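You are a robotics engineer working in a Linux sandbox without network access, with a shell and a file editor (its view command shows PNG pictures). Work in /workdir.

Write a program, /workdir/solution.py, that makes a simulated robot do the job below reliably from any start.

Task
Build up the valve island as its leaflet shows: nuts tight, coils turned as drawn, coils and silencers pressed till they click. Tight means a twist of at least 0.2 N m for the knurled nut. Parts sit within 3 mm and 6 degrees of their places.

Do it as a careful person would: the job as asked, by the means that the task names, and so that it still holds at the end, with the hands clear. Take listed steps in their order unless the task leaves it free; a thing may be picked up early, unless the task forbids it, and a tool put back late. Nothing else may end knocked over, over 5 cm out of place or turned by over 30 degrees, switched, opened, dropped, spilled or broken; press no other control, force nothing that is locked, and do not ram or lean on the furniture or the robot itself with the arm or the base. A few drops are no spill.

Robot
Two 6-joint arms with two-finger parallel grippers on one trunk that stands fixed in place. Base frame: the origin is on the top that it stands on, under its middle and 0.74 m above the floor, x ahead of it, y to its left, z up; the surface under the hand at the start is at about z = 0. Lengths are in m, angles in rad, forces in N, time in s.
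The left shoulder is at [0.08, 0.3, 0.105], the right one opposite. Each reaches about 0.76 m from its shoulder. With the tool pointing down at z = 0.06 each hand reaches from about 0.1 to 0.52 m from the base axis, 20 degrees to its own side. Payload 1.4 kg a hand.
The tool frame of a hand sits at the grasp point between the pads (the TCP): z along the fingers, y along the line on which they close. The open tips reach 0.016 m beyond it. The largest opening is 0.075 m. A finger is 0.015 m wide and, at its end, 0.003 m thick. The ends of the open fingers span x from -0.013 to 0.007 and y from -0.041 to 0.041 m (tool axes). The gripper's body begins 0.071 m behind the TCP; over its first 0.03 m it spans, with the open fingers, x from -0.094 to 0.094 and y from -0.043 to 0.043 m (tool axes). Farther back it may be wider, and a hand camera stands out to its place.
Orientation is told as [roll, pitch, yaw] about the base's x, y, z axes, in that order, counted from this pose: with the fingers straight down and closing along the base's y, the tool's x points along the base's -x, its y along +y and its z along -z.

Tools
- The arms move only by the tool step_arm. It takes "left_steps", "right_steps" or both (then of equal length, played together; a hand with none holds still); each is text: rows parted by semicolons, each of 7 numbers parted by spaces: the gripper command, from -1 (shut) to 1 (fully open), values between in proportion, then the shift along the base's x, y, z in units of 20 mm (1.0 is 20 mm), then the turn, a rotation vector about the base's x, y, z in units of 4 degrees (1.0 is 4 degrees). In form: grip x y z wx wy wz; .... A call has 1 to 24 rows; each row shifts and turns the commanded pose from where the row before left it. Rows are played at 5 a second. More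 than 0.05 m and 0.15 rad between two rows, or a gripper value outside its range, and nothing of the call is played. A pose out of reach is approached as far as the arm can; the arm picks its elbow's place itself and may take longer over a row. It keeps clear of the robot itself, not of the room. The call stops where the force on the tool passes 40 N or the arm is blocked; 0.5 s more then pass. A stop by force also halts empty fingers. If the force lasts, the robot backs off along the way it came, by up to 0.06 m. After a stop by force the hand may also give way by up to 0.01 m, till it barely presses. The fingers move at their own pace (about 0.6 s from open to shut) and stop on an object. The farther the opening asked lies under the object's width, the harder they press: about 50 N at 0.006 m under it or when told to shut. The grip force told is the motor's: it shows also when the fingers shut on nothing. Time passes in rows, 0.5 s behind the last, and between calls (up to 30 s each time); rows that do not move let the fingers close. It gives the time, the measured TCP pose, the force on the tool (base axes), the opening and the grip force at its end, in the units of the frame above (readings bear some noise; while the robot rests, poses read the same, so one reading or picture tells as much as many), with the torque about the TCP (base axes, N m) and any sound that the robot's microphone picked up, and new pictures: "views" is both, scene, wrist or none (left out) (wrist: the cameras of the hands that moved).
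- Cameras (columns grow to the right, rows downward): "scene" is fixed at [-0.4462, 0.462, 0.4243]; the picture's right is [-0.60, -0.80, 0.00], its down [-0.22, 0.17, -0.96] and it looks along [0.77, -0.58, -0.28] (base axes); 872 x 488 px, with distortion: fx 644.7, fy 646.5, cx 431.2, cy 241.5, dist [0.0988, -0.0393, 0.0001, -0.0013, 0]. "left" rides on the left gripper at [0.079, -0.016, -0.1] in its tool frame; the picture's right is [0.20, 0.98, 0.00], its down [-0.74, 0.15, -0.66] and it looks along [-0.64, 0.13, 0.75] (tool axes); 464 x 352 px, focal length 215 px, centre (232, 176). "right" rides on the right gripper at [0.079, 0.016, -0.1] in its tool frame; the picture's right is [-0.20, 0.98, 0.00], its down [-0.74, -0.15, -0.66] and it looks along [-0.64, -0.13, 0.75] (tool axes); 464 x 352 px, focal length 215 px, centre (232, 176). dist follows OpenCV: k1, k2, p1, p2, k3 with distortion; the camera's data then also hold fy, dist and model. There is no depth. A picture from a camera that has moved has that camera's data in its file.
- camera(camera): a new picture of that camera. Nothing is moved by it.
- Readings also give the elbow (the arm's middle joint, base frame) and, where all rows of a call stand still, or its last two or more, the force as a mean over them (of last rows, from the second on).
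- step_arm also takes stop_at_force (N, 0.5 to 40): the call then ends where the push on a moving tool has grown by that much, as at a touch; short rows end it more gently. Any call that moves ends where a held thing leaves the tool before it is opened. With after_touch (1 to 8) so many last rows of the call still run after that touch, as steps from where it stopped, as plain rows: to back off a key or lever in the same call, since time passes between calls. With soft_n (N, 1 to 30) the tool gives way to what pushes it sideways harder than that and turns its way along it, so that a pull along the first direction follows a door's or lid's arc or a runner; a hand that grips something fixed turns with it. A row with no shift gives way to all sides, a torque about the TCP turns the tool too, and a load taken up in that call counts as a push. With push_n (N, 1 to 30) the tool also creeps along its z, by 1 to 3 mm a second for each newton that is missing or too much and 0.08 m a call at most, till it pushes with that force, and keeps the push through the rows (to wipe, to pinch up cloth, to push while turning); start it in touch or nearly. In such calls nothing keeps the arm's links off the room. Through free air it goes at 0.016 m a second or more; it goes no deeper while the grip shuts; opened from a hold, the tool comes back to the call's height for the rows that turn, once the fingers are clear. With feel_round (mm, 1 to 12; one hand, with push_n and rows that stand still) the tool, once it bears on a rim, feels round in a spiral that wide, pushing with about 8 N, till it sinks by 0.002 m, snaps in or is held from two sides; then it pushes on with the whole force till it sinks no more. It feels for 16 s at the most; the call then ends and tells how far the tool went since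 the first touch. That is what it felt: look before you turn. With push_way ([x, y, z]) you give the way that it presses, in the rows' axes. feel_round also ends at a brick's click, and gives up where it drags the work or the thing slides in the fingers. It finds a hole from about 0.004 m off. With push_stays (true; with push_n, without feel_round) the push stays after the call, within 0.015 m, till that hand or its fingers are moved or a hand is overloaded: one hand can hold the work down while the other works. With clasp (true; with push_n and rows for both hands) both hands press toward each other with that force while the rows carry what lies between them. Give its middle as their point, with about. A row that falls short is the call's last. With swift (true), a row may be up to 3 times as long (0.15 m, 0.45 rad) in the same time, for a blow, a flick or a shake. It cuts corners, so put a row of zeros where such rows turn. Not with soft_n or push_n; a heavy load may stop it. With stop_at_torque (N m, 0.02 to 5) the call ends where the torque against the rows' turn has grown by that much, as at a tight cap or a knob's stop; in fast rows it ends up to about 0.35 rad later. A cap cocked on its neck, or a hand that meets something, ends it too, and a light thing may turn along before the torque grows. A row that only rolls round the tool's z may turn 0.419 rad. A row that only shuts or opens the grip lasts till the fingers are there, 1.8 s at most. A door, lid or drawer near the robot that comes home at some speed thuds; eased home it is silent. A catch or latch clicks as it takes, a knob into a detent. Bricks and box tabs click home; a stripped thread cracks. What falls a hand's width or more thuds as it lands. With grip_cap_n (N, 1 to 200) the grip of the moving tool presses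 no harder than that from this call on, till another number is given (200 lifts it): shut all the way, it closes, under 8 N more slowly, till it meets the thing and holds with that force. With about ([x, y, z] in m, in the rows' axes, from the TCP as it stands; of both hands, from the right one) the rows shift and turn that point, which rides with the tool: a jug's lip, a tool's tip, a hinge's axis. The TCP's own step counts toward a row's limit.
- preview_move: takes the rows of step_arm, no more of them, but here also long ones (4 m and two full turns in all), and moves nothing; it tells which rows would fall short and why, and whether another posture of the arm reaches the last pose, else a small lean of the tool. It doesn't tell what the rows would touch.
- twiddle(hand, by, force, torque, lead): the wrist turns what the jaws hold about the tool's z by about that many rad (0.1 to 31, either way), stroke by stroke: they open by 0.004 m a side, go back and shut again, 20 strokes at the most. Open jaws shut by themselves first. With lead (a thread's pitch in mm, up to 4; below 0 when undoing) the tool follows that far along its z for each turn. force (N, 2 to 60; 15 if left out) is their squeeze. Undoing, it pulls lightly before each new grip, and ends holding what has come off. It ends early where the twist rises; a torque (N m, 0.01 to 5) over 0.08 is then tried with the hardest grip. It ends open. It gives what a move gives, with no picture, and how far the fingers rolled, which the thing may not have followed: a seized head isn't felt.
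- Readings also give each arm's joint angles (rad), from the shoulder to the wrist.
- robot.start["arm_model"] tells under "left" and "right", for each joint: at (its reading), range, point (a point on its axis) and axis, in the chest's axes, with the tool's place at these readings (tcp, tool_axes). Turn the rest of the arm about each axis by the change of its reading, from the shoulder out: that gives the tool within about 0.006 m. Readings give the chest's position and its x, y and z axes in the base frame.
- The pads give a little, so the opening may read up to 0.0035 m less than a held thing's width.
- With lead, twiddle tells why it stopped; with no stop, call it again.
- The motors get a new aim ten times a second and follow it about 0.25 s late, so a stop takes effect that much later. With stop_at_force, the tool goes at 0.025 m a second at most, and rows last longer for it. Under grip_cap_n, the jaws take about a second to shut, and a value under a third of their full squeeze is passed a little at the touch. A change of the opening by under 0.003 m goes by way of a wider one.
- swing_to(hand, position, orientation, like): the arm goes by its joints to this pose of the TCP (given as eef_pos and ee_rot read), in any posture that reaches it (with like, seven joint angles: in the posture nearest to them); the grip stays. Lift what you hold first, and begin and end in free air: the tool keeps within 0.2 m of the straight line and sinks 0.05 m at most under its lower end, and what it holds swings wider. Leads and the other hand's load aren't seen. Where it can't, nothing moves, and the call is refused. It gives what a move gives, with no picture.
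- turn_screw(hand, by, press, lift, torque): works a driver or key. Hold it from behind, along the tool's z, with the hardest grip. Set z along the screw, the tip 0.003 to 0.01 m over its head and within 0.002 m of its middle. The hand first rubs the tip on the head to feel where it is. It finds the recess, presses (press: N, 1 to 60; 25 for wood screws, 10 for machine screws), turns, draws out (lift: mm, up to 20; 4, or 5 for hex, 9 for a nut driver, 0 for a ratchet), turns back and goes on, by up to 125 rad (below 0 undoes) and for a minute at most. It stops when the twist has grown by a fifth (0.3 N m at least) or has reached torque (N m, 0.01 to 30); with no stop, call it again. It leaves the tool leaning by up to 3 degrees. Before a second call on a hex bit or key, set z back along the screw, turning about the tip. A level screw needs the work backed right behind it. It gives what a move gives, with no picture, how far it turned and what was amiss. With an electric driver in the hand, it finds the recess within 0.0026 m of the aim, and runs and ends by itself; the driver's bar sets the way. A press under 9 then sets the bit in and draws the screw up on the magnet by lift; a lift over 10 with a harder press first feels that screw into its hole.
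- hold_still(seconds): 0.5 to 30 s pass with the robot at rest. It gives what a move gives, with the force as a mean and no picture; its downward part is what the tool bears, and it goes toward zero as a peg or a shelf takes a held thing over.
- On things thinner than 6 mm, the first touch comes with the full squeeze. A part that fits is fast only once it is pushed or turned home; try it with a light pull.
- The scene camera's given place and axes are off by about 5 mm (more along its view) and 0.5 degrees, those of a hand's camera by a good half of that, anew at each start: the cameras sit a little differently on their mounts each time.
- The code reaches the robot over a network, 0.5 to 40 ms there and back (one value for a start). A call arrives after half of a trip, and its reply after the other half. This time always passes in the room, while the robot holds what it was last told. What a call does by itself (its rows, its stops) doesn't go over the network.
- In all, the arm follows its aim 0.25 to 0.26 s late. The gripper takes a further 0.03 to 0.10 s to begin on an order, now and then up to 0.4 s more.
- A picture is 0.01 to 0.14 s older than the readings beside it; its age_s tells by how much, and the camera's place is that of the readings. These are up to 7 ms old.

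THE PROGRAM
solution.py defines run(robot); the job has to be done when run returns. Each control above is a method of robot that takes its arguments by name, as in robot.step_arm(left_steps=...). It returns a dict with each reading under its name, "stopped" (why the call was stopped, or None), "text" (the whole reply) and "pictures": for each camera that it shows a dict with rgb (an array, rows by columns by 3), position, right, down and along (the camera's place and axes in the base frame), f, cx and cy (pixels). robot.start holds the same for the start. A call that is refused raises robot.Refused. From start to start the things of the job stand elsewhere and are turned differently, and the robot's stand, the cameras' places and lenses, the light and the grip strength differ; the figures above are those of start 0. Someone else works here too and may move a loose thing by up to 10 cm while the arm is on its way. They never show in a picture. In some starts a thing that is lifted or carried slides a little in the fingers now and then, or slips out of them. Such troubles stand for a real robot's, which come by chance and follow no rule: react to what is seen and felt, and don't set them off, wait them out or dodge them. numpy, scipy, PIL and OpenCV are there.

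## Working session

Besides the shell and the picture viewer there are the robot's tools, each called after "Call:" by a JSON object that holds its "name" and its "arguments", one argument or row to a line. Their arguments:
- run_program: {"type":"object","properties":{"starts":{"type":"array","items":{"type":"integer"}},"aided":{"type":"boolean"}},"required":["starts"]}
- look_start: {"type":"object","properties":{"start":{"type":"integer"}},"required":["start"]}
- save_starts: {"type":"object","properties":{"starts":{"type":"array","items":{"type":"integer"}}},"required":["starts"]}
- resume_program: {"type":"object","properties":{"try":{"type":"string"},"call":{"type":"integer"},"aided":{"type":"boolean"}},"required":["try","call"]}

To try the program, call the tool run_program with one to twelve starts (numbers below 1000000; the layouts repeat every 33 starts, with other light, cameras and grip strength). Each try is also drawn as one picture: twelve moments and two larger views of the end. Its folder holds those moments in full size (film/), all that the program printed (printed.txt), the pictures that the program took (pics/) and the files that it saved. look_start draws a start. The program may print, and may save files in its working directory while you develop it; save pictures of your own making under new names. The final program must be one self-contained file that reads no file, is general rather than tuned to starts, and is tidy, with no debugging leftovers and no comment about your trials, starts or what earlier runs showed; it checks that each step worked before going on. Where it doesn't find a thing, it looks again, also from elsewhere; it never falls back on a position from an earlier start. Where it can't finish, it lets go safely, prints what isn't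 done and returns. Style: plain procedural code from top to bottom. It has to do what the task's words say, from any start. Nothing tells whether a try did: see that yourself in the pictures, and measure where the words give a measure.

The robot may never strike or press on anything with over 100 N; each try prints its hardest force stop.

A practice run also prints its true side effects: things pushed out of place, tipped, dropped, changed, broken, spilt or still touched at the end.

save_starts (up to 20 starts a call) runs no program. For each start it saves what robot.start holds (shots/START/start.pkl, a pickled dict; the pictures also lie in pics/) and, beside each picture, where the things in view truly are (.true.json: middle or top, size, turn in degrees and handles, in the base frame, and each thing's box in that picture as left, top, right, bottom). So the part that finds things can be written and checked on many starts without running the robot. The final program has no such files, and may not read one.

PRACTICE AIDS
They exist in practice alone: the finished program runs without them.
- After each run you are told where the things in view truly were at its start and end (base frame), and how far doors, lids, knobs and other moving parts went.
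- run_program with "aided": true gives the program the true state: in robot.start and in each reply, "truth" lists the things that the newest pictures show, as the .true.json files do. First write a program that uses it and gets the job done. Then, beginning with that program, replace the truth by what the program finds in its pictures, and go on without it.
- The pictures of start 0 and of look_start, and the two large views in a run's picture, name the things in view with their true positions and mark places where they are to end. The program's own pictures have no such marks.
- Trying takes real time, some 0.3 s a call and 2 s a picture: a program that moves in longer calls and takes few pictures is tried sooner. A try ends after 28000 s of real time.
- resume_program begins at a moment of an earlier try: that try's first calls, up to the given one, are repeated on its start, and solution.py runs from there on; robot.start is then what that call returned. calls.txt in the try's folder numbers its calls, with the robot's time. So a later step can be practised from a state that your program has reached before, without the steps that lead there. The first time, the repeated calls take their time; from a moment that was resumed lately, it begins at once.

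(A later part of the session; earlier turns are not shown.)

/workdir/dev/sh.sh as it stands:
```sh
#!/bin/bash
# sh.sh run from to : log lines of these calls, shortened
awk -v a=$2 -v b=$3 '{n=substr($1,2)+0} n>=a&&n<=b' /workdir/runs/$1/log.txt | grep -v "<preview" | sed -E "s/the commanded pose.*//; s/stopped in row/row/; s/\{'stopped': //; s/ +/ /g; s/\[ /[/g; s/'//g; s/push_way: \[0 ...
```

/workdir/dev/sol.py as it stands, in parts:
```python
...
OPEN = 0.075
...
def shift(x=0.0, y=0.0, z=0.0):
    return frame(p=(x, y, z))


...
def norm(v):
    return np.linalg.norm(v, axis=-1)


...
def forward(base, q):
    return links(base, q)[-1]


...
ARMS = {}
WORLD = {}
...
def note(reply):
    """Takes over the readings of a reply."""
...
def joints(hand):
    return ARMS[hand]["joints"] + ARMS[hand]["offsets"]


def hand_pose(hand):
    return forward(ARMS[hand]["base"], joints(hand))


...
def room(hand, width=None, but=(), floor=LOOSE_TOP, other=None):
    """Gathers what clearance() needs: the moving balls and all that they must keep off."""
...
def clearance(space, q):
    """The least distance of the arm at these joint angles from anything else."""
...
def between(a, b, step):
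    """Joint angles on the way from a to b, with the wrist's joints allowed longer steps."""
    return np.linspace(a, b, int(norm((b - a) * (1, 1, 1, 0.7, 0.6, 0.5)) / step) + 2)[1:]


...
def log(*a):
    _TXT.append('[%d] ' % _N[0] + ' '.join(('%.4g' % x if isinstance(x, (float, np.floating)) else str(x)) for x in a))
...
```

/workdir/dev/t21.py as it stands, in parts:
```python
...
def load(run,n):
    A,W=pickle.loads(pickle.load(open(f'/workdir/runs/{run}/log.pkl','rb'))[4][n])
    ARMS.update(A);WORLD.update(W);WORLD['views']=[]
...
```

```bash
cd /workdir; cat src/60_look.py; sed -n 1,60p dev/t44.py; cat dev/resume.py
```

```text
# ---------------------------------------------------------------- looking round

TABLE_TONE = np.array([-0.31, 0.0], np.float32)


def tones(rgb):
    """Red and blue against green, as logarithms."""
    level = np.log(cv2.GaussianBlur(np.asarray(rgb, np.float32), (0, 0), 0.9) + 6)
    return level[..., ::2] - level[..., 1:2]


def balance_colours(hand, rgb):
    """Finds a camera's colour cast from the grey gripper and the table."""
    tone = tones(rgb)
    off = tone - TABLE_TONE
    table = norm(off - np.median(tone[300:340, 120:340], axis=(0, 1))) < 0.15
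    ARMS[hand]["cast"] = np.median(off[table], axis=0) if table.any() else np.zeros(2, np.float32)


def look(hand, picture=None):
    """A picture of the hand's camera, with all that is needed to use it later."""
    rgb = (picture or WORLD["robot"].camera(camera=hand)["pictures"][hand])["rgb"]
    rgb = np.ascontiguousarray(rgb, np.uint8)
    arm = ARMS[hand]
    if "cast" not in arm:
        balance_colours(hand, rgb)
    view = {"hand": hand, "rgb": rgb, "image": cv2.GaussianBlur(rgb.astype(np.float32), (0, 0), 0.6),
            "joints": arm["joints"], "width": arm["width"], "tone": tones(rgb) - arm["cast"], "correction": np.eye(4)}
    into, robot = inv(camera_pose(view)), np.zeros(SIZE, np.uint8)
    own = arm_balls(hand, links(arm["base"], joints(hand)))
    for ball in placed(into, np.vstack([POLE, whole_arm(OTHER[hand]), *own])):
        if ball[2] > 0.02:
            cv2.circle(robot, pixels(ball[:3]).astype(int).tolist(), int((ball[3] + 0.003) * FOCAL / ball[2]), 1, -1)
    view["mask"] = gripper_mask(hand, arm["width"]) | robot
    table, green = (norm(view["tone"] - TABLE_TONE) < 0.15) & (view["mask"] == 0), view["image"][..., 1]
    view["light"] = green / (np.median(green[table]) if table.any() else 100)
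    view["table"] = (table & (view["light"] > 0.38)).astype(np.uint8)
    view["colours"] = colours(view)
    view["edges"] = cv2.Canny(view["image"].round().astype(np.uint8), 20, 45, L2gradient=True) > 0
    return view


def in_sight(camera, mask, P, far):
    """Which points a camera sees from near enough and steeply enough, and their pixels."""
    Q = apply(inv(camera), P)
    uv, distance = pixels(Q), norm(Q)
    seen = in_picture(uv, 6) & (distance < far) & (camera[2, 3] - P[..., 2] > 0.45 * distance)
    return seen & (sample(mask, uv) == 0), uv


def footprint(T, solids, margin):
    """The cells of the map that lie under the solids or near them."""
    cells = (apply(T, np.vstack(solids))[:, 1::-1] - GRID[0, 0, 1::-1]) / CELL
    under = cv2.fillConvexPoly(np.zeros(GRID.shape[:2], np.uint8), cv2.convexHull(np.rint(cells).astype(np.int32)), 1)
    return grown(under, round(margin / CELL)) > 0


def map_table():
    """Maps where bare table was seen. Wide stretches without any may hold something tall, and the arms keep off."""
    bare, looks = np.zeros(GRID.shape[:2], bool), np.zeros(GRID.shape[:2])
    for view in WORLD["views"]:
        camera = camera_pose(view)
        seen, uv = in_sight(camera, view["mask"], GRID, 0.6)
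        bare |= seen & (sample(cv2.erode(view["table"], np.ones((5, 5), np.uint8)), uv) > 0)
        looks += in_sight(camera, grown(view["mask"], 10), GRID, 0.45)[0] * view["fresh"]
    known = bare | (GRID[..., 0] < 0.33) & (np.abs(GRID[..., 1]) < 0.39) | (norm(np.abs(GRID) - (0, 0.3, 0)) < 0.16)
    for T, model in things():
        known |= footprint(T, model["solids"], 0.04)
    wide = grown(cv2.distanceTransform((~known).astype(np.uint8), cv2.DIST_L2, 5) > 9, 13) & ~known
    inside, outside = (cv2.distanceTransform(cells, cv2.DIST_L2, 5) for cells in (wide, 1 - wide))
    WORLD.update(bare=bare, looks=looks, open=(outside - inside) * CELL)


def go_and_look(hand, merit, least):
    """Looks from the posture whose camera pose has the most merit, if that is worth it."""
    ARMS[hand]["grip"] = OPEN
    arm, chance, space = ARMS[hand], WORLD["chance"], room(hand)
    Q = chance.uniform((-1.9, -0.7, 0.8, -0.75, -0.25, -1.95), (1.9, 0.9, 2.4, 0.25, 0.25, 1.95), (1500, 6))
    Q[:, 3] += np.pi - Q[:, 1] - Q[:, 2]
    poses = [(q, forward(arm["base"], q)) for q in Q[Q[:, 3] < 1.42]]
    rated = [(merit(T @ arm["mount"]), q) for q, T in poses if 0.095 < T[2, 3] < 0.26]
    rated = sorted((r for r in rated if r[0] > least), key=lambda r: -r[0] / (6 + norm(r[1] - joints(hand))))
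    for q in itertools.islice((q for _, q in rated if clearance(space, q) > 0.025), 3):
        if travel(hand, q, 0.025):
            return look(hand)
    return None


def keep(view):
    """Adds a view to what is known of the table."""
    WORLD["views"].append(view)
    view["fresh"] = True
    found = all(part["state"] != "placed" for part in WORLD["parts"]) and find_manifold(view)
    if found:
        add_sighting(view, found)
        if WORLD["manifold"] is None:
            seen = camera_pose(view) @ found["pose"]
            WORLD["manifold"] = frame(rz(yaw_of(seen)), (*seen[:2, 3], MANIFOLD_TOP))
        calibrate()
    map_table()


def sweep(hand):
    """Looks over the arm's half of the table until all of it was seen twice."""
    mask, cells = grown(gripper_mask(hand, OPEN), 10), GRID[::3, ::3]
    half = (cells[..., 0] > 0) & (cells[..., 1] * SIDE[hand] > -0.03) & (norm(cells - BASES[hand]) < 0.68)
    half &= norm(cells - BASES[hand] * (1, 1, 0)) > 0.06
    for _ in range(14):
        looks, inside = WORLD["looks"][::3, ::3], WORLD["open"][::3, ::3]
        need = half * ((looks == 0) * (inside > -0.06) + (inside > 0.01) * (2 - looks).clip(0) ** 2)
        P, need = cells[need > 0], need[need > 0]
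        view = len(P) and go_and_look(hand, lambda camera: need @ in_sight(camera, mask, P, 0.45)[0], 10)
        if not view:
            break
        keep(view)


def look_at(hand, point, distance, earlier=()):
    """Looks at a point from about this distance, and otherwise than from the earlier camera poses."""
    mask = grown(gripper_mask(hand, OPEN), 20)

    def merit(camera):
        seen, uv = in_sight(camera, mask, np.array([point]), 0.45)
        novelty = min([1.0] + [norm(delta(camera, other) * (5, 5, 5, 1, 1, 1)) for other in earlier if seen[0]])
        off = np.r_[(uv[0] - (232, 100)) / (200, 110), (norm(camera[:3, 3] - point) - distance) / 0.12]
        return seen[0] * novelty / (1 + off @ off)

    return go_and_look(hand, merit, 0.02)


def survey():
    """Draws both arms back, calibrates them and maps the table."""
    first = {hand: look(hand, WORLD["robot"].start["pictures"][hand]) for hand in SIDE}
    for hand in SIDE:
        play(hand, [forward(BASES[hand], q) for q in between(joints(hand), DRAWN_BACK, 0.06)])
    for hand in SIDE:
        view = look(hand)
        calibrate_mount(hand, [first[hand], view])
        keep(look(hand, view))
    for hand in SIDE:
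        sweep(hand)
        park(hand)
    for hand in SIDE if WORLD["manifold"] is not None else ():
        calibrate_mount(hand, [view for view in WORLD["views"] if view["hand"] == hand])
        for _ in range(6):
            earlier = [camera_pose(s) for s in WORLD["sightings"] if s["hand"] == hand and norm(s["pose"][:3, 3]) < 0.3]
            view = len(earlier) < 6 and look_at(hand, WORLD["manifold"][:3, 3], 0.19, earlier)
            if not view:
                break
            keep(view)
        park(hand)


from t41 import *
sol.berth=lambda *a:1.0
for i in G:
    V,part,true=case(i);kind=part['kind'];part.update(state='loose',pose=true);t0=time.time()
    for h in SIDE: ARMS[h].setdefault('parked',DRAWN_BACK+(SIDE[h]*.8,0,0,0,0,0));ARMS[h]['held']=None
    step=next(s for s in leaflet_steps() if not any(p['state']=='placed' and np.allclose(p['seat'],s['seat'],atol=.002) for p in WORLD['parts']) and s['kind']==kind)
    sol._TXT.clear();m=next_move([part],step['seat'])
    print(i,kind,(apply(inv(WORLD['manifold']),place_of(part))*1e3).round(),round(np.degrees(tilt_of(true))),sol._TXT,m and (m['hand'],round(float(m['cost']),2),m['last'],'w %.0f open %.0f tilt %.0f'%(m['grasp']['width']*1e3,m['grasp']['opening']*1e3,np.degrees(tilt_of(m['start']@m['grasp']['pose'])))),m and 'gap %.1f z %.0f'%(1e3*clearance(grasp_room(m['hand'],part,m['grasp']),posture(m['hand'],m['start']@m['grasp']['pose'])),1e3*((m['start']@m['grasp']['pose']@inv(PINCH))[2,3]-place_of(part)[2])),'t%.0f'%(time.time()-t0),flush=True)


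def run(robot):
    import pickle
    st, L, A, W, S = pickle.load(open('/workdir/runs/%s/log.pkl' % _RESUME[0], 'rb'))
    if _RESUME[1] in S: A, W = pickle.loads(S[_RESUME[1]])
    ARMS.update(A); WORLD.update(W); WORLD['robot'] = robot; WORLD['views'] = []
    for k, v in (('popped', False),): WORLD.setdefault(k, v)
    _bare = WORLD['bare']; _map = map_table
    def _m():
        o = WORLD['open']; _map(); WORLD['bare'] |= _bare; WORLD['open'] = o
    globals()['map_table'] = _m
    note([r for n, _, _, r in L if n <= _RESUME[1] and 'left_eef_pos' in r][-1])
    steps = [s for s in leaflet_steps() if not any(p['state'] == 'placed' and np.allclose(p['seat'], s['seat'], atol=0.002) for p in WORLD['parts'])][:_RESUME[2]]
    while steps and install(steps[0]):
        steps.pop(0)
    if _RESUME[2] > 10:
        for _ in range(2):
            inspect()
            if not open_steps() or not all(install(s) for s in open_steps()): break
    print('left', [s['name'] for s in steps])
```

```bash
cd /workdir; cat src/65_find.py src/67_hunt.py
```

```text
# ---------------------------------------------------------------- finding the leaflet and the parts

def find_leaflet():
    """Finds the leaflet's board from the notch that its foot leaves in the bare table, then from its edges."""
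    bare, guesses = WORLD["bare"].astype(np.float32), []
    around = np.stack(np.meshgrid(*[np.arange(-32, 33) * CELL] * 2, indexing="ij"), -1)
    for yaw in yaw_of(WORLD["manifold"]) + np.radians(np.arange(-40, 41)):
        x, y = np.moveaxis(around @ rz(yaw)[:2, :2], -1, 0)
        beyond = np.maximum(-x, np.abs(y) - 0.21)
        kernel = np.sign(beyond) * (np.abs(beyond) < 0.03) * (x < 0.12)
        match = cv2.filter2D(bare, -1, kernel / (kernel > 0).sum())
        guesses.append((match.max(), frame(rz(yaw), GRID.reshape(-1, 3)[match.argmax()])))
    match, foot = max(guesses, key=lambda guess: guess[0])
    fits = [(view, fit(view["image"], view["mask"], SHAPES["leaflet"], inv(camera_pose(view)) @ foot @ LEAFLET_LEAN,
                       spread(4, 4, 2, 0.4, 0.4, 0.8), (6, 4, 3, 2))) for view in WORLD["views"]]
    steps = [delta(foot, camera_pose(view) @ f["pose"] @ inv(LEAFLET_LEAN))
             for view, f in fits if f["score"] > 0.7 and f["count"] > 80]
    log('leaflet', match, foot[:2, 3], np.degrees(yaw_of(foot)), len(steps))  # DEV
    if match > 0.6 and len(steps) > 3:
        WORLD["leaflet"] = moved(foot, np.median(steps, axis=0) * (1, 1, 0, 0, 0, 1)) @ LEAFLET_LEAN


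def colours(view):
    """For each colour of the parts, the pixels that have it."""
    red, blue = np.moveaxis(view["tone"], -1, 0)
    out = {"blue": blue > 0.25, "yellow": blue < -0.28, "red": (red > 0.2) & (blue >= -0.28)}
    dark = view["light"] < 0.55 * cv2.morphologyEx(view["light"].clip(0, 1.2), cv2.MORPH_CLOSE, np.ones((81, 81)))
    gaudy = cv2.morphologyEx(sum(out.values()).astype(np.uint8), cv2.MORPH_OPEN, np.ones((3, 3)))
    out["grey"] = ((norm(view["tone"] - TABLE_TONE) > 0.15) | dark) & (grown(gaudy, 2) == 0)
    return {colour: cv2.morphologyEx(found.astype(np.uint8), cv2.MORPH_CLOSE, np.ones((5, 5)))
            for colour, found in out.items()}


def covered(view, but):
    """The pixels where the robot or a known thing is in the picture."""
    into, mask = inv(camera_pose(view)), np.zeros(SIZE, np.uint8)
    for T, model in things(but):
        paint(mask, (SHAPES["leaflet"] if model is LEAFLET_STAND else model)["solids"], into @ T)
    return grown(mask, 3) | view["mask"]


def place_of(part):
    return apply(part["pose"], middle(part["kind"]))


def taken(place, colour):
    """Whether a part of this colour is already known to be at this place or right beside it."""
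    for part in WORLD["parts"]:
        if part["state"] in ("loose", "placed") and part["colour"] == colour:
            P, at = np.vstack(SHAPES[part["kind"]]["solids"]), apply(inv(part["pose"]), place)
            if norm(at - middle(part["kind"])) < 0.02 or norm(at - at.clip(P.min(0), P.max(0))) < 0.005:
                return True
    return False


def settled(kind, pose):
    """The nearest pose in which the part rests flat on the table, or None if it is far from any."""
    for lying in (lying @ spin for lying in RESTS[kind] for spin in spins(kind)):
        flat = pose @ inv(lying)
        if tilt_of(flat) < 0.1 and abs(flat[2, 3]) < 0.01:
            return frame(rz(yaw_of(flat)), apply(pose, middle(kind)) * (1, 1, 0)) @ lying
    return None


def explained(view, mask, kind, X):
    """The share of the edges within a part's figure that are its own, when it lies at X in the camera's frame."""
    figure = paint(np.zeros(SIZE, np.uint8), SHAPES[kind]["solids"], X)
    own = traced(SHAPES[kind], X)[view["edges"] & (grown(figure, 1) > mask)]
    return (own.sum() + 1) / (len(own) + 1)


def fit_lying(view, mask, part, slack, reaches):
    """Fits a part that lies about where it is thought to.

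    Gives a find: the part's pose, how sure that is, and a weight that falls with edges that the part can't explain.
    """
    camera, kind = camera_pose(view), part["kind"]
    lever = twists(part["pose"], shift(*place_of(part)))
    turn = 0.01 if kind in ROUND and abs(part["pose"][2, 2]) > 0.9 else 2 * slack
    found = fit(view["image"], mask, SHAPES[kind], inv(camera) @ part["pose"],
                lever @ spread(slack, slack, 1.5, 0.4, 0.4, turn) @ lever.T, reaches)
    figure = paint(np.zeros(SIZE, np.uint8), SHAPES[kind]["solids"], found["pose"])
    inside, outside = (view["colours"][part["colour"]][(area > 0) & (mask == 0)]
                       for area in (figure, grown(figure, 5) - grown(figure, 2)))
    likeness = inside.sum() / (len(inside) + 1) - outside.sum() / (len(outside) + 1)
    sure = found["score"] * np.clip(likeness / 0.6, 0, 1) * min(1, found["seen"] / 0.7)
    weight = (max(0.0, sure - 0.3) * explained(view, mask, kind, found["pose"])) ** 2 * np.sqrt(found["count"])
    return {"kind": kind, "colour": part["colour"], "pose": camera @ found["pose"], "sure": sure, "weight": weight}


def lay_over(view, mask, blob, kind, pose):
    """Shifts a part over the table till its figure lies on the blob. Gives how well they agree, and the pose."""
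    camera, goal = camera_pose(view), cv2.moments(blob)
    for _ in range(2):
        figure = paint(np.zeros(SIZE, np.uint8), SHAPES[kind]["solids"], inv(camera) @ pose) & ~mask
        uv = np.array([(m["m10"], m["m01"]) / np.float64(m["m00"] + 1e-6) for m in (goal, cv2.moments(figure))])
        there, here = on_plane(camera, uv, apply(pose, middle(kind))[2])
        pose = shift(*(there - here)) @ pose
    return cv2.countNonZero(figure & blob) / cv2.countNonZero(figure | blob), pose


def spot(view, mask, wanted, fallen):
    """The finds of the wanted parts in a view; with `fallen`, also of those that don't stand upright."""
    camera, finds = camera_pose(view), []
    for colour, kind in sorted({(part["colour"], part["kind"]) for part in wanted}):
        count, labels, stats, centres = cv2.connectedComponentsWithStats(view["colours"][colour] & ~mask)
        places = on_plane(camera, np.nan_to_num(centres), middle(kind)[2])
        near = in_sight(camera, np.zeros(SIZE, np.uint8), places, 0.48)[0]
        for label in (k for k in range(1, count) if near[k] and stats[k, 4] > 30):
            blob, place = (labels == label).astype(np.uint8), shift(*places[label, :2])
            size = paint(np.zeros(SIZE, np.uint8), SHAPES[kind]["solids"], inv(camera) @ place).sum()
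            for lying in RESTS[kind][:None if fallen else 1] if 0.3 * size < stats[label, 4] < 2.8 * size else ():
                guesses = [lay_over(view, mask, blob, kind, place @ frame(rz(a)) @ lying) for a in yaws(kind, lying)]
                fits = [fit_lying(view, mask, {"kind": kind, "colour": colour, "pose": pose}, 5, (5, 3, 2, 2))
                        for overlap, pose in sorted(guesses, key=lambda g: -g[0])[:8 if fallen else 4] if overlap > 0.4]
                finds += sorted((f for f in fits if f["sure"] > 0.4), key=lambda f: -f["weight"])[:1 + fallen]
    return finds


def yaws(kind, lying):
    """The turns about the vertical that make a difference for a part that lies so."""
    return [0.0] if kind in ROUND and abs(lying[2, 2]) > 0.9 else np.radians(np.arange(0, 360, 15))


def apart(kind, A, B):
    """How far two poses of a part are from each other, with its turn counted at 3 cm from its middle."""
    axes = [2] if kind in ROUND else [0, 2]
    return norm((A - B)[:3] @ np.r_[middle(kind), 1]) + 0.03 * norm((A - B)[:3, axes].T).max()


def gather(views, wanted, fallen):
    """Tries each different find of any view in all views that show its place. Gives them, the weightiest first."""
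    masks = [covered(view, [part for part in WORLD["parts"] if part["state"] == "loose"]) for view in views]
    finds, out = [find for view, mask in zip(views, masks) for find in spot(view, mask, wanted, fallen)], []
    for find in sorted(finds, key=lambda find: -find["weight"]):
        if not any(alike(find, other) and apart(find["kind"], find["pose"], other["pose"]) < 0.015 for other in out):
            weights = [fit_lying(view, mask, find, 5, (6, 4, 3, 2, 2))["weight"] for view, mask in zip(views, masks)
                       if in_sight(camera_pose(view), view["mask"], place_of(find)[None], 0.48)[0][0]]
            out.append(dict(find, weight=max(find["weight"], sum(weights))))
    return sorted(out, key=lambda find: -find["weight"])


def take_stock(views, fallen):
    """Gives each part whose place isn't known the surest find of its sort that is not another part."""
    lost = [part for part in WORLD["parts"] if part["state"] == "lost"]
    for find in gather(views, lost, fallen):
        part = next((part for part in lost if part["state"] == "lost" and alike(part, find)), None)
        if part and not taken(place_of(find), find["colour"]) and find["weight"] > 0.9 and find["sure"] > 0.58:
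            part.update(state="loose", pose=find["pose"])
            log('FOUND', part['colour'], part['kind'], place_of(part) * 1e3, 'tilt', np.degrees(tilt_of(part['pose'])), find['weight'], find['sure'])  # DEV


def alike(a, b):
    return (a["kind"], a["colour"]) == (b["kind"], b["colour"])


# ---------------------------------------------------------------- finding a part that lies on or against something

def known_scene(camera, colour):
    """For each pixel: how far off the known things are, and whether they may show this colour."""
    rays = np.dstack([(np.dstack(np.indices(SIZE)[::-1]) - CENTRE) / FOCAL, np.ones(SIZE)])
    depth, coloured = np.ones(SIZE, np.float32), np.zeros(SIZE, bool)
    for T, model in things():
        X = inv(camera) @ T
        own = next((part["colour"] for part in WORLD["parts"] if part["pose"] is T), "grey")
        own = colour if model is FITTINGS else own
        for P, E in zip(model["solids"], model["planes"]):
            at, E = np.nonzero(paint(np.zeros(SIZE, np.uint8), [P], X)), E @ inv(X)
            slope = rays[at] @ E[:, :3].T
            distance = (-E[:, 3] * (slope < 0) / np.minimum(slope, -1e-6)).max(1)
            coloured[at] = np.where(distance < depth[at], own == colour, coloured[at])
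            depth[at] = np.minimum(depth[at], distance)
            own = "grey" if model is SHAPES["valve"] else own
    return depth, coloured


def nearness(found, width):
    return np.exp(-(cv2.distanceTransform((~found).astype(np.uint8), cv2.DIST_L2, 5) / width) ** 2)


def clues(view, colour):
    """How much each pixel speaks for a strange part of this colour: at all, and for its edge in eight directions."""
    camera = camera_pose(view)
    depth, coloured = known_scene(camera, colour)
    edges, like = view["edges"] & (view["mask"] == 0), grown(view["colours"][colour], 2) > 0
    known = traced(island_shape(), inv(camera) @ WORLD["manifold"])
    for part in WORLD["parts"]:
        known |= traced(SHAPES[part["kind"]], inv(camera) @ part["pose"]) if part["state"] == "loose" else 0
    strange = edges & (grown(known, 1) == 0)
    anywhere = np.where(like, 0.8 * (grown(coloured, 3) == 0) - 0.3, -1.0) + nearness(strange, 2.5)
    slopes = cv2.Sobel(view["image"], -1, 1, 0) + 1j * cv2.Sobel(view["image"], -1, 0, 1)
    directions = np.angle(-(slopes ** 2).sum(2))
    alongs = [np.cos(directions - k * np.pi / 4) > 0.7 for k in range(8)]
    along = [0.4 * nearness(edges & on, 2) + 0.6 * nearness(strange & on, 2) - 0.25 - 0.3 * ~like for on in alongs]
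    return {"into": inv(camera), "depth": depth, "along": np.float32(along) * (view["mask"] == 0),
            "anywhere": cv2.GaussianBlur(np.float32(anywhere) * (view["mask"] == 0), (0, 0), 4)}


def likely_places(all_clues, centre, reach):
    """The places within this reach of a point for which the clues of all views speak, the likeliest first."""
    P = np.mgrid[-reach:reach:0.004, -reach:reach:0.004, 0.008:0.11:0.004].T + centre * (1, 1, 0)
    votes = np.where(np.abs(P[..., 2] - centre[2]) < reach, 0.0, -np.inf)
    for clue in all_clues:
        Q = apply(clue["into"], P)
        uv = pixels(Q)
        votes += sample(clue["anywhere"], uv) * (Q[..., 2] < sample(clue["depth"], uv) + 0.003) * in_picture(uv)
    while np.isfinite(votes.max()):
        place = P.reshape(-1, 3)[votes.argmax()]
        votes[norm(P - place) < 0.02] = -np.inf
        yield place


def likely_poses(kind, all_clues, place, count):
    """Slides the part's outline, turned every way, over the edges round a place. Gives the poses that match best."""
    turns = [rz(yaw) @ lying[:3, :3] for lying in RESTS[kind] for yaw in yaws(kind, lying)]
    turns += list(Rotation.random(150 if kind in ROUND else 800, WORLD["chance"]).as_matrix())
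    poses = [frame(R, place - R @ middle(kind)) for R in turns]
    steps = np.mgrid[-9:10, -9:10, -9:10].reshape(3, -1).T * 0.002
    steps = steps[norm(steps) < 0.019]
    match, points = np.zeros((len(poses), len(steps))), np.full(len(poses), 60)
    for clue in all_clues:
        Q = apply(clue["into"], place)
        if not in_picture(pixels(Q)):
            continue
        along = np.pad(clue["along"] * (clue["depth"] > Q[2] - 0.015), ((0, 0), (24, 24), (24, 24)))
        windows = np.lib.stride_tricks.sliding_window_view(along, (49, 49), (1, 2))
        du, dv = np.rint(pixels(apply(clue["into"], place + steps)) - pixels(Q) + 24).clip(0, 48).astype(int).T
        for k, X in enumerate(clue["into"] @ poses):
            P, D = outline(SHAPES[kind], inv(X)[:3, 3], 0.003)
            uv = pixels(apply(X, P))
            seen = in_picture(uv)
            way = np.rint(np.angle((pixels(apply(X, P + 0.001 * D)) - uv) @ (1, 1j)) * 8 / np.pi) % 8
            u, v, way = np.rint(np.c_[uv, way][seen]).astype(int).T
            match[k] += windows[way, v, u].sum(0)[dv, du]
            points[k] += len(P)
    return [shift(*steps[match[k].argmax()]) @ poses[k] for k in np.argsort(-match.max(1) / points)[:count]]


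def sunk_by(part):
    """How deep a part at its pose sticks in the table or in other things, a silencer's stem apart."""
    P = part_balls(part["kind"]) + (0, 0, 0, 1)
    P = P[P[:, 2] > ENTRY["silencer"]] if part["kind"] == "silencer" else P
    others = among_things(part)["planes"][len(SHAPES[part["kind"]]["planes"]):]
    return max([-lowest(part["kind"], part["pose"])] + [-(P @ E.T).max(1).min() for E in others])


def best_fit(part, views, centre, reach):
    """The pose of a part within this reach of a point that agrees best with all views, and how well it does."""
    kind, all_clues, boxes = part["kind"], [clues(view, part["colour"]) for view in views], boxes_round([part])
    pictures = [(view["image"], view["mask"], inv(camera_pose(view))) for view in views]
    about, balls = shift(*middle(kind)), part_balls(kind)[:, :3]

    def judge(pose):
        lever = twists(pose, pose @ about)
        for reaches in ((4, 3), (3, 2, 2)):
            found = fit_jointly(pictures, among_things(dict(part, pose=pose)), pose,
                                lever @ spread(4, 4, 4, 15, 15, 15) @ lever.T, reaches)
            pose = found["pose"]
        P, place = apply(pose, balls), apply(pose, middle(kind))
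        borne = P[:, 2].min() < 0.01 or box_gaps(boxes, P - (0, 0, 0.01)).min() < 0
        merit = found["count"] / (found["points"] + 40) - 60 * max(0.0, sunk_by(dict(part, pose=pose)) - 0.002)
        return pose, merit * (borne and not taken(place, part["colour"]))

    poses = [WORLD["manifold"] @ step["seat"] @ off for step in leaflet_steps() if step["kind"] == kind
             for off in (shift(z=0.002), shift(z=0.007), upside_down(kind))]
    places = (place for place in likely_places(all_clues, centre, reach) if not taken(place, part["colour"]))
    for place in itertools.islice(places, 14):
        poses += likely_poses(kind, all_clues, place, 12)
    fits = sorted(map(judge, poses), key=lambda found: -found[1])
    fits += [judge(pose @ about @ frame(R) @ inv(about)) for pose, _ in fits[:2]
             for R in Rotation.create_group("O").as_matrix()]
    return max(fits, key=lambda found: found[1])


def hunt(hand, part, views, centre):
    """Seeks a part that lies anyhow round a point, and makes sure of the best guess from close by."""
    for reach, distance, least in ((0.15, 0.22, 0.45), (0.015, 0.16, 0.55)):
        for _ in range(3):
            views += filter(None, [look_at(hand, centre, distance, [camera_pose(view) for view in views])])
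        for view in views:
            if WORLD["leaflet"] is not None:
                paint(view["mask"], SHAPES["leaflet"]["solids"], inv(camera_pose(view)) @ WORLD["leaflet"])
            seen = fit_island(view, inv(WORLD["manifold"]) @ shift(*centre), view["mask"])
            view["correction"] = WORLD["manifold"] @ inv(camera_pose(view) @ seen) @ view["correction"]
        pose, merit = best_fit(part, views, centre, reach) if views else (None, 0.0)
        log('  hunt', part['kind'], merit, pose is not None and (apply(pose, middle(part['kind'])) * 1e3, np.degrees(tilt_of(pose))), len(views))  # DEV
        if merit < least:
            return
        centre = apply(pose, middle(part["kind"]))
    part.update(state="loose", pose=pose)
    log('FOUND by hunt', part['kind'], centre * 1e3, 'tilt', np.degrees(tilt_of(pose)), merit)  # DEV


def search(part):
    """Looks for a lost part: round its last place, over the whole table, on the island. Tells whether it was found."""
    if part["pose"] is not None:
        last, views = place_of(part) * (1, 1, 0), []
        hand = nearer_hand(last)
        for aside in ((0, 0, 0), (0, 0, 0), (0.08, 0, 0), (0, 0.08, 0), (-0.08, 0, 0), (0, -0.08, 0)):
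            views += filter(None, [look_at(hand, last + aside, 0.24, [camera_pose(view) for view in views])])
            if len(views) > 1:
                take_stock(views, True)
            if part["state"] == "loose":
                return True
        hunt(hand, part, views, last + (0, 0, 0.04))
    if part["state"] == "lost":
        for view in WORLD["views"]:
            view["fresh"] = False
        map_table()
        for hand in SIDE:
            park(OTHER[hand])
            sweep(hand)
        take_stock([view for view in WORLD["views"] if view["fresh"]], True)
    if part["state"] == "lost":
        hunt(nearer_hand(WORLD["manifold"][:3, 3]), part, [], WORLD["manifold"][:3, 3])
    return part["state"] == "loose"


def nearer_hand(place):
    """Gives the hand that is nearer to a place, and parks the other."""
    hand = min(SIDE, key=lambda hand: norm(BASES[hand] - place))
    park(OTHER[hand])
    return hand
```

```bash
cd /workdir; cat > /tmp/a.py <<'E'
import sys; sys.path.insert(0,'/workdir/dev')
import pickle,numpy as np
import sol
from sol import *
np.set_printoptions(precision=3,suppress=True,linewidth=200)
st,L,A,W,S=pickle.load(open('/workdir/runs/034_start72/log.pkl','rb'))
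A,W=pickle.loads(S[962]); ARMS.update(A); WORLD.update(W)
for p in WORLD['parts']:
    if p['kind']=='silencer' and p['state']!='placed':
        p.update(state='placed',pose=WORLD['manifold']@shift(0,-.094,-.011))
R={n:r for n,_,_,r in L}
for n in (983,984,985,986,987):
    note(R[n]); ARMS['left']['grip']=0.028;ARMS['left']['held']=None
    print(n,clearance(room('left',floor=0),joints('left')),hand_pose('left')[:3,3])
q0=joints('left'); note(R[989]); q1=joints('left'); ARMS['left']['grip']=OPEN
sp=room('left')
for q in [q0]+list(between(q0,q1,0.06)): print(round(clearance(sp,q)*1e3,1),round(norm(q-q0),2),forward(ARMS['left']['base'],q)[:3,3])
print(WORLD['leaflet'])
for n,_,_,r in L:
    for t in r.get('truth') or []:
        if 'leaflet' in t['name'] and n%5==0: print(n,t['centre'],t['yaw'],t['tilt'])
E
OMP_NUM_THREADS=1 timeout 100 python3 /tmp/a.py | head -80; grep -n "def heights" -A12 src/70_plan.py;  grep -n "def above" -A14 src/70_plan.py
```

```text
983 0.00019583445657650423 [0.329 0.051 0.06 ]
984 6.455987461677273e-05 [0.329 0.052 0.056]
985 -0.0028177491955071925 [0.331 0.048 0.055]
986 -0.003803317653610398 [0.331 0.047 0.058]
987 0.0038082301947195687 [0.331 0.048 0.085]
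-17.8 0.0 [0.331 0.048 0.085]
-11.9 0.08 [0.337 0.046 0.085]
-5.5 0.15 [0.342 0.044 0.086]
0.9 0.23 [0.347 0.042 0.087]
-0.8 0.3 [0.352 0.04  0.088]
-2.0 0.38 [0.357 0.037 0.09 ]
0.8 0.46 [0.362 0.035 0.093]
4.4 0.53 [0.366 0.033 0.096]
9.3 0.61 [0.37  0.031 0.1  ]
10.9 0.69 [0.375 0.028 0.105]
12.9 0.76 [0.378 0.026 0.11 ]
13.0 0.84 [0.382 0.024 0.116]
15.2 0.91 [0.386 0.021 0.123]
19.9 0.99 [0.389 0.019 0.13 ]
26.3 1.07 [0.392 0.017 0.138]
None
5 [0.645, -0.267, 0.076] 168.0 99
10 [0.645, -0.267, 0.076] 168.0 99
15 [0.645, -0.267, 0.076] 168.0 99
20 [0.645, -0.267, 0.076] 168.0 99
25 [0.645, -0.267, 0.076] 168.0 99
30 [0.645, -0.267, 0.076] 168.0 99
35 [0.645, -0.267, 0.076] 168.0 99
40 [0.645, -0.267, 0.076] 168.0 99
45 [0.645, -0.267, 0.076] 168.0 99
60 [0.645, -0.267, 0.076] 168.0 99
70 [0.645, -0.267, 0.076] 168.0 99
75 [0.645, -0.267, 0.076] 168.0 99
80 [0.645, -0.267, 0.076] 168.0 99
85 [0.645, -0.267, 0.076] 168.0 99
90 [0.645, -0.267, 0.076] 168.0 99
95 [0.645, -0.267, 0.076] 168.0 99
100 [0.645, -0.267, 0.076] 168.0 99
105 [0.645, -0.267, 0.076] 168.0 99
110 [0.645, -0.267, 0.076] 168.0 99
115 [0.645, -0.267, 0.076] 168.0 99
120 [0.645, -0.267, 0.076] 168.0 99
125 [0.645, -0.267, 0.076] 168.0 99
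130 [0.645, -0.267, 0.076] 168.0 99
135 [0.645, -0.267, 0.076] 168.0 99
140 [0.645, -0.267, 0.076] 168.0 99
145 [0.645, -0.267, 0.076] 168.0 99
150 [0.645, -0.267, 0.076] 168.0 99
155 [0.645, -0.267, 0.076] 168.0 99
160 [0.645, -0.267, 0.076] 168.0 99
165 [0.645, -0.267, 0.076] 168.0 99
170 [0.645, -0.267, 0.076] 168.0 99
175 [0.645, -0.267, 0.076] 168.0 99
180 [0.645, -0.267, 0.076] 168.0 99
185 [0.645, -0.267, 0.076] 168.0 99
190 [0.645, -0.267, 0.076] 168.0 99
195 [0.645, -0.267, 0.076] 168.0 99
200 [0.645, -0.267, 0.076] 168.0 99
205 [0.645, -0.267, 0.076] 168.0 99
210 [0.645, -0.267, 0.076] 168.0 99
215 [0.645, -0.267, 0.076] 168.0 99
220 [0.645, -0.267, 0.076] 168.0 99
225 [0.645, -0.267, 0.076] 168.0 99
230 [0.645, -0.267, 0.076] 168.0 99
235 [0.645, -0.267, 0.076] 168.0 99
240 [0.645, -0.267, 0.076] 168.0 99
245 [0.645, -0.267, 0.076] 168.0 99
250 [0.645, -0.267, 0.076] 168.0 99
255 [0.645, -0.267, 0.076] 168.0 99
260 [0.645, -0.267, 0.076] 168.0 99
265 [0.645, -0.267, 0.076] 168.0 99
270 [0.645, -0.267, 0.076] 168.0 99
275 [0.645, -0.267, 0.076] 168.0 99
280 [0.645, -0.267, 0.076] 168.0 99
285 [0.645, -0.267, 0.076] 168.0 99
290 [0.645, -0.267, 0.076] 168.0 99
295 [0.645, -0.267, 0.076] 168.0 99
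300 [0.645, -0.267, 0.076] 168.0 99
305 [0.645, -0.267, 0.076] 168.0 99
310 [0.645, -0.267, 0.076] 168.0 99
42:def heights(kind, pose):
43-    """How far a part at this pose must be lifted straight up, and how far before it is carried off."""
44-    return (ENTRY[kind] + 0.008, ENTRY[kind] + 0.028) if on_island(pose) else (0.025, 0.065)
45-
46-
47-def on_island(pose):
48-    return np.all(np.abs(apply(inv(WORLD["manifold"]), pose[:3, 3])[:2]) < (0.048, 0.114))
49-
50-
51-def above(hand, T, height):
52-    """A pose about this high over T: farther out by the arm's foot, drawn in or leaning more where it can't reach."""
53-    inward = (BASES[hand] - T[:3, 3])[:2]
54-    steps = (0, 0.015, 0.03, 0.045, 0.06) if norm(inward) > 0.25 else [min(0.0, norm(inward) - 0.14)]
51:def above(hand, T, height):
52-    """A pose about this high over T: farther out by the arm's foot, drawn in or leaning more where it can't reach."""
53-    inward = (BASES[hand] - T[:3, 3])[:2]
54-    steps = (0, 0.015, 0.03, 0.045, 0.06) if norm(inward) > 0.25 else [min(0.0, norm(inward) - 0.14)]
55-    poses = [shift(*(by * inward / norm(inward)), height) @ T for by in steps]
56-    eased = forward(ARMS[hand]["base"], posture(hand, poses[0]).clip(JOINT_LOW + 0.11, JOINT_HIGH - 0.11))
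57-    return next((pose for pose in poses if leeway(hand, pose) > 0.025), eased)
58-
59-
60-def elbow_room(space, T, near, hover, least=0.004):
61-    """The least clearance of the arm on its way down to T; below zero also where the arm would not go there."""
62-    hand = space["hand"]
63-    poses = np.array([above(hand, T, hover), shift(z=near) @ T, shift(z=near / 2) @ T, T])
64-    if leeway(hand, poses).min() < 0.005:
65-        return -1.0
```

```bash
cd /workdir; cat > /tmp/a.py <<'E'
import pickle,numpy as np,glob,sys
for run in sorted(glob.glob('/workdir/runs/03[34]_start*')):
    st,L,A,W,S=pickle.load(open(run+'/log.pkl','rb'))
    last=None
    for n,_,_,r in L:
        for t in r.get('truth') or []:
            if 'leaflet' in t['name']:
                k=(t['centre'],t['yaw'],t['tilt'])
                if k!=last: print(run[-11:],n,k,'prev seen',None if last is None else pn)
                last=k;pn=n
E
OMP_NUM_THREADS=1 timeout 300 python3 /tmp/a.py | head -50
```

```text
033_start70 1 ([0.559, -0.056, 0.133], -91.0, 0) prev seen None
033_start73 1 ([0.552, 0.288, 0.133], -93.0, 0) prev seen None
033_start74 1 ([0.586, 0.319, 0.133], -103.0, 0) prev seen None
033_start75 1 ([0.591, -0.126, 0.133], -97.0, 0) prev seen None
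033_start81 1 ([0.61, -0.056, 0.133], -80.0, 0) prev seen None
033_start82 1 ([0.609, 0.292, 0.133], -100.0, 0) prev seen None
033_start83 1 ([0.53, 0.098, 0.133], -87.0, 0) prev seen None
033_start84 1 ([0.607, 0.109, 0.133], -86.0, 0) prev seen None
033_start85 1 ([0.561, -0.134, 0.133], -86.0, 0) prev seen None
034_start66 1 ([0.599, -0.16, 0.133], -81.0, 0) prev seen None
034_start67 1 ([0.578, 0.142, 0.133], -89.0, 0) prev seen None
034_start68 1 ([0.605, 0.195, 0.133], -84.0, 0) prev seen None
034_start69 1 ([0.574, 0.245, 0.133], -82.0, 0) prev seen None
034_start71 1 ([0.604, -0.053, 0.133], -92.0, 0) prev seen None
034_start72 1 ([0.645, -0.267, 0.076], 168.0, 99) prev seen None
034_start72 618 ([0.647, -0.269, 0.076], 169.0, 99) prev seen 617
034_start72 620 ([0.657, -0.282, 0.076], 172.0, 99) prev seen 619
034_start72 622 ([0.671, -0.289, 0.076], 172.0, 99) prev seen 621
034_start72 820 ([0.671, -0.29, 0.076], 172.0, 99) prev seen 819
034_start72 821 ([0.675, -0.296, 0.076], 173.0, 99) prev seen 820
034_start76 1 ([0.616, -0.134, 0.133], -99.0, 0) prev seen None
034_start77 1 ([0.586, 0.094, 0.133], -87.0, 0) prev seen None
034_start78 1 ([0.603, 0.186, 0.133], -79.0, 0) prev seen None
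034_start79 1 ([0.594, -0.187, 0.133], -91.0, 0) prev seen None
034_start80 1 ([0.558, 0.013, 0.133], -82.0, 0) prev seen None
```

```bash
cd /workdir; W=170 dev/sh.sh 034_start72 606 626; echo; W=170 dev/sh.sh 034_start72 812 823; ls runs/034_start72/film runs/034_start72/*.png; ls runs/034_start72/pics | grep -i scene | head
```

```text
[606] play left 5 {} lag [0.5 2. 2.6 0.3 0.1 -0. ] F [3. -2.2 1.1] T [0.04 0.01 0.02] w 0.0276 52.1
[607] held [0.2 -0. -0.1 0. -0.2 0.1] 0.9444 102
[607] island [1. 0. 1.4 -0.1 -0.5 -0.2] 0.8952 1042
[608] play left 3 {stop_at_force: 18} lag [0.1 -0.4 -0.9 -0.2 0.4 -0.1] F [2.4 -2. 0.4] T [0.04 -0.02 0.02] w 0.0276 51.9
[609] held [0. -0.1 0. -0.1 -0. -0. ] 0.9259 100
[609] island [1.8 -0.6 1.9 -0.3 -0.6 -0.3] 0.886 1065
[609] error [-0.2 -0.2 30.3 -0.2 0.5 -0.1] lag [-0.1 0.2 0.4 0.1 -0.2 0.1]
[610] play left 1 {stop_at_force: 18} lag [-0.1 -0.4 -1.3 -0.1 0.3 -0.1] F [2. -2.4 0.5] T [0.01 0.01 0.01] w 0.0276 52.2
[611] held [-0. 0. 0. 0. 0. -0.] 0.9444 102
[611] island [1.4 -0.1 2.1 -0.1 -0.6 -0.2] 0.8852 1064
[611] error [0.3 -0.4 25.3 0. 0.2 -0.1] lag [-0.1 0.3 0.8 0.1 -0.3 0.1]
[612] play left 13 {stop_at_force: 12} lag [-0.1 0.5 -0.5 0.1 0.3 -0.2] F [2.3 -1. 0.5] T [0. -0.03 0.04] w 0.0276 51.6
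[612] lowered 0.08438 
[613] <step_arm> {heard: snap}
[613] play left 6 {push_n: 18, } lag [-0.4 -0.6 -3.8 0.3 -0.2 -0.3] F [4.1 -2.7 17.2] T [0.36 0.82 -0.02] w 0.0276 51.7
[613] pushed -3.343 snap [4.1 -2.7 17.2]
[614] play left 1 {} lag [-1.5 -0.1 -6.3 -0.2 0.3 0.1] F [-1.6 1.1 1. ] T [0.02 0.02 0.02] w 0.0456 0.1
[615] play left 5 {} lag [-1.1 0.5 -7.5 -0.1 0.1 0. ] F [-2.5 1.7 0.1] T [-0.03 -0.02 -0.04] w 0.0456 0.1
[616] play left 2 {} lag [0.1 -0.5 -2.5 -0.2 0.1 0. ] F [-3. 2.9 -0.6] T [0.01 -0.02 -0.05] w 0.0456 0.1
[617] island [1.4 -0.3 1.3 -0.2 -0.5 -0.2] 0.901 937
[617] OFF SEAT coil [-0.3 0.2 0.3 -0.1 -0.3 -0.1] 0.9589 140
[617] CHECK True
[617] MOVE silencer left cost 6.689 last True from [518.4 -59.66 21.56] to [528.19 59.98 21.01] w 0.034 lean 30.01
[618] play left 15 {} lag [0.3 -1.1 -0.7 -0.7 -0.2 0.6] F [-4.3 6.2 -1. ] T [-0.06 0. -0.03] w 0.0344 0.1
[619] again silencer [-1.1 0.9 -0.6 -0.1 0. 0.4] score 0.5 seen 1
[620] <step_arm> {the left forearm leant on something, up to 6 N: }
[620] play left 6 {stop_at_force: 18} lag [-2.8 2.1 4.4 0.7 0.7 0.7] F [-3.9 4. 4.7] T [-0.4 0.01 -0.26] w 0.0341 0.1
[621] again silencer [2.8 8.5 -2.6 0.1 -0. 1. ] score 0.7083 seen 1
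[622] <step_arm> {the left forearm leant on something, up to 11 N: }
[622] play left 4 {stop_at_force: 18} lag [-1.9 1.1 -0. 0. 0.8 0.2] F [-4.4 5.8 -0.2] T [-0.02 -0.08 0.01] w 0.0344 0.2
[623] again silencer [1.9 0.4 -1.2 -0.2 -0.1 9.5] score 0.7965 seen 1
[624] play left 1 {stop_at_force: 18} lag [0.2 1. -0.8 0.3 0.1 0. ] F [0.7 -2.7 -0.2] T [0.03 -0.05 0.01] w 0.0344 0.2
[625] again silencer [-0. 0.3 8.1 0.2 0.3 -2.7] score 0.7934 seen 1
[626] play left 5 {} lag [0.8 -0.5 -1. -0. 0. -0.1] F [-4.3 6.1 -0.5] T [0. -0.07 0. ] w 0.0344 0.1

[812] play left 1 {} lag [0.8 -0.9 -0.8 -0.1 -0.2 -0.2] F [8. -0.7 -0.4] T [-0.02 -0.05 -0.01] w 0.0177 51.8
[813] play left 2 {} lag [2.4 0.1 -0.7 0.1 -0.2 0. ] F [-8. 0.6 -1.3] T [-0.04 -0.03 0.02] w 0.0177 52
[813] PUT FAILED
[814] play left 24 {} lag [-1.1 -0.3 0.9 -0.2 0.1 0.5] F [-2. 0.8 -1.5] T [-0.04 0.01 0.01] w 0.0177 51.8
[815] play left 24 {} lag [2.7 -2.1 0. -0.3 -0.4 0.4] F [3.1 -6.1 1.8] T [0.03 -0.03 0.06] w 0.0177 52.4
[816] play left 8 {} lag [1.7 -1.2 0.8 -0.2 -0.3 0.4] F [-3.2 7. -2. ] T [0.01 -0.05 0.02] w 0.0177 51.8
[817] held [-0.1 0. -0. 0.3 0. -0. ] 0.8312 64
[818] play left 8 {stop_at_force: 14} lag [-0.4 1.3 0.6 -0.3 -0.3 0.1] F [-2.9 3.8 -0.9] T [-0.02 0.01 0. ] w 0.0177 52.4
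[819] play left 5 {stop_at_force: 14} lag [-1.1 1.1 1.2 -0.4 -0.2 -0. ] F [-2. 2.3 1.5] T [-0.07 0.03 -0.07] w 0.0177 52.1
[820] play left 6 {push_n: 4, } lag [-2. 1.3 -0.9 0.1 1.1 0.5] F [1.3 -5.1 6.9] T [-0.01 0.71 0.14] w 0.0177 51.9
[820] down True [-3.7 1.2 0.6 -0.1 1.1 0.5] [1.3 -5.1 6.9]
[821] play left 1 {} lag [0.4 1.9 0.1 0.6 -0.2 0. ] F [0.1 -3.9 5.8] T [0.03 0.68 0.19] w 0.0285 0.1
[822] play left 3 {} lag [6. -1.5 -4.6 -0.3 -0.8 -0.6] F [-0.3 0.2 -1.4] T [0.01 0. -0.01] w 0.0285 0.1
[823] play left 3 {} lag [1.3 0.8 0.2 0.3 -0.4 -0.1] F [-3.6 5.5 0. ] T [-0.09 -0.03 -0.03] w 0.0285 0.1
runs/034_start72/film.png

runs/034_start72/film:
00_0s.png
01_41s.png
02_94s.png
03_155s.png
04_288s.png
05_399s.png
06_620s.png
07_861s.png
08_1066s.png
09_1247s.png
10_1539s.png
11_1708s.png
000_scene.json
000_scene.png
```

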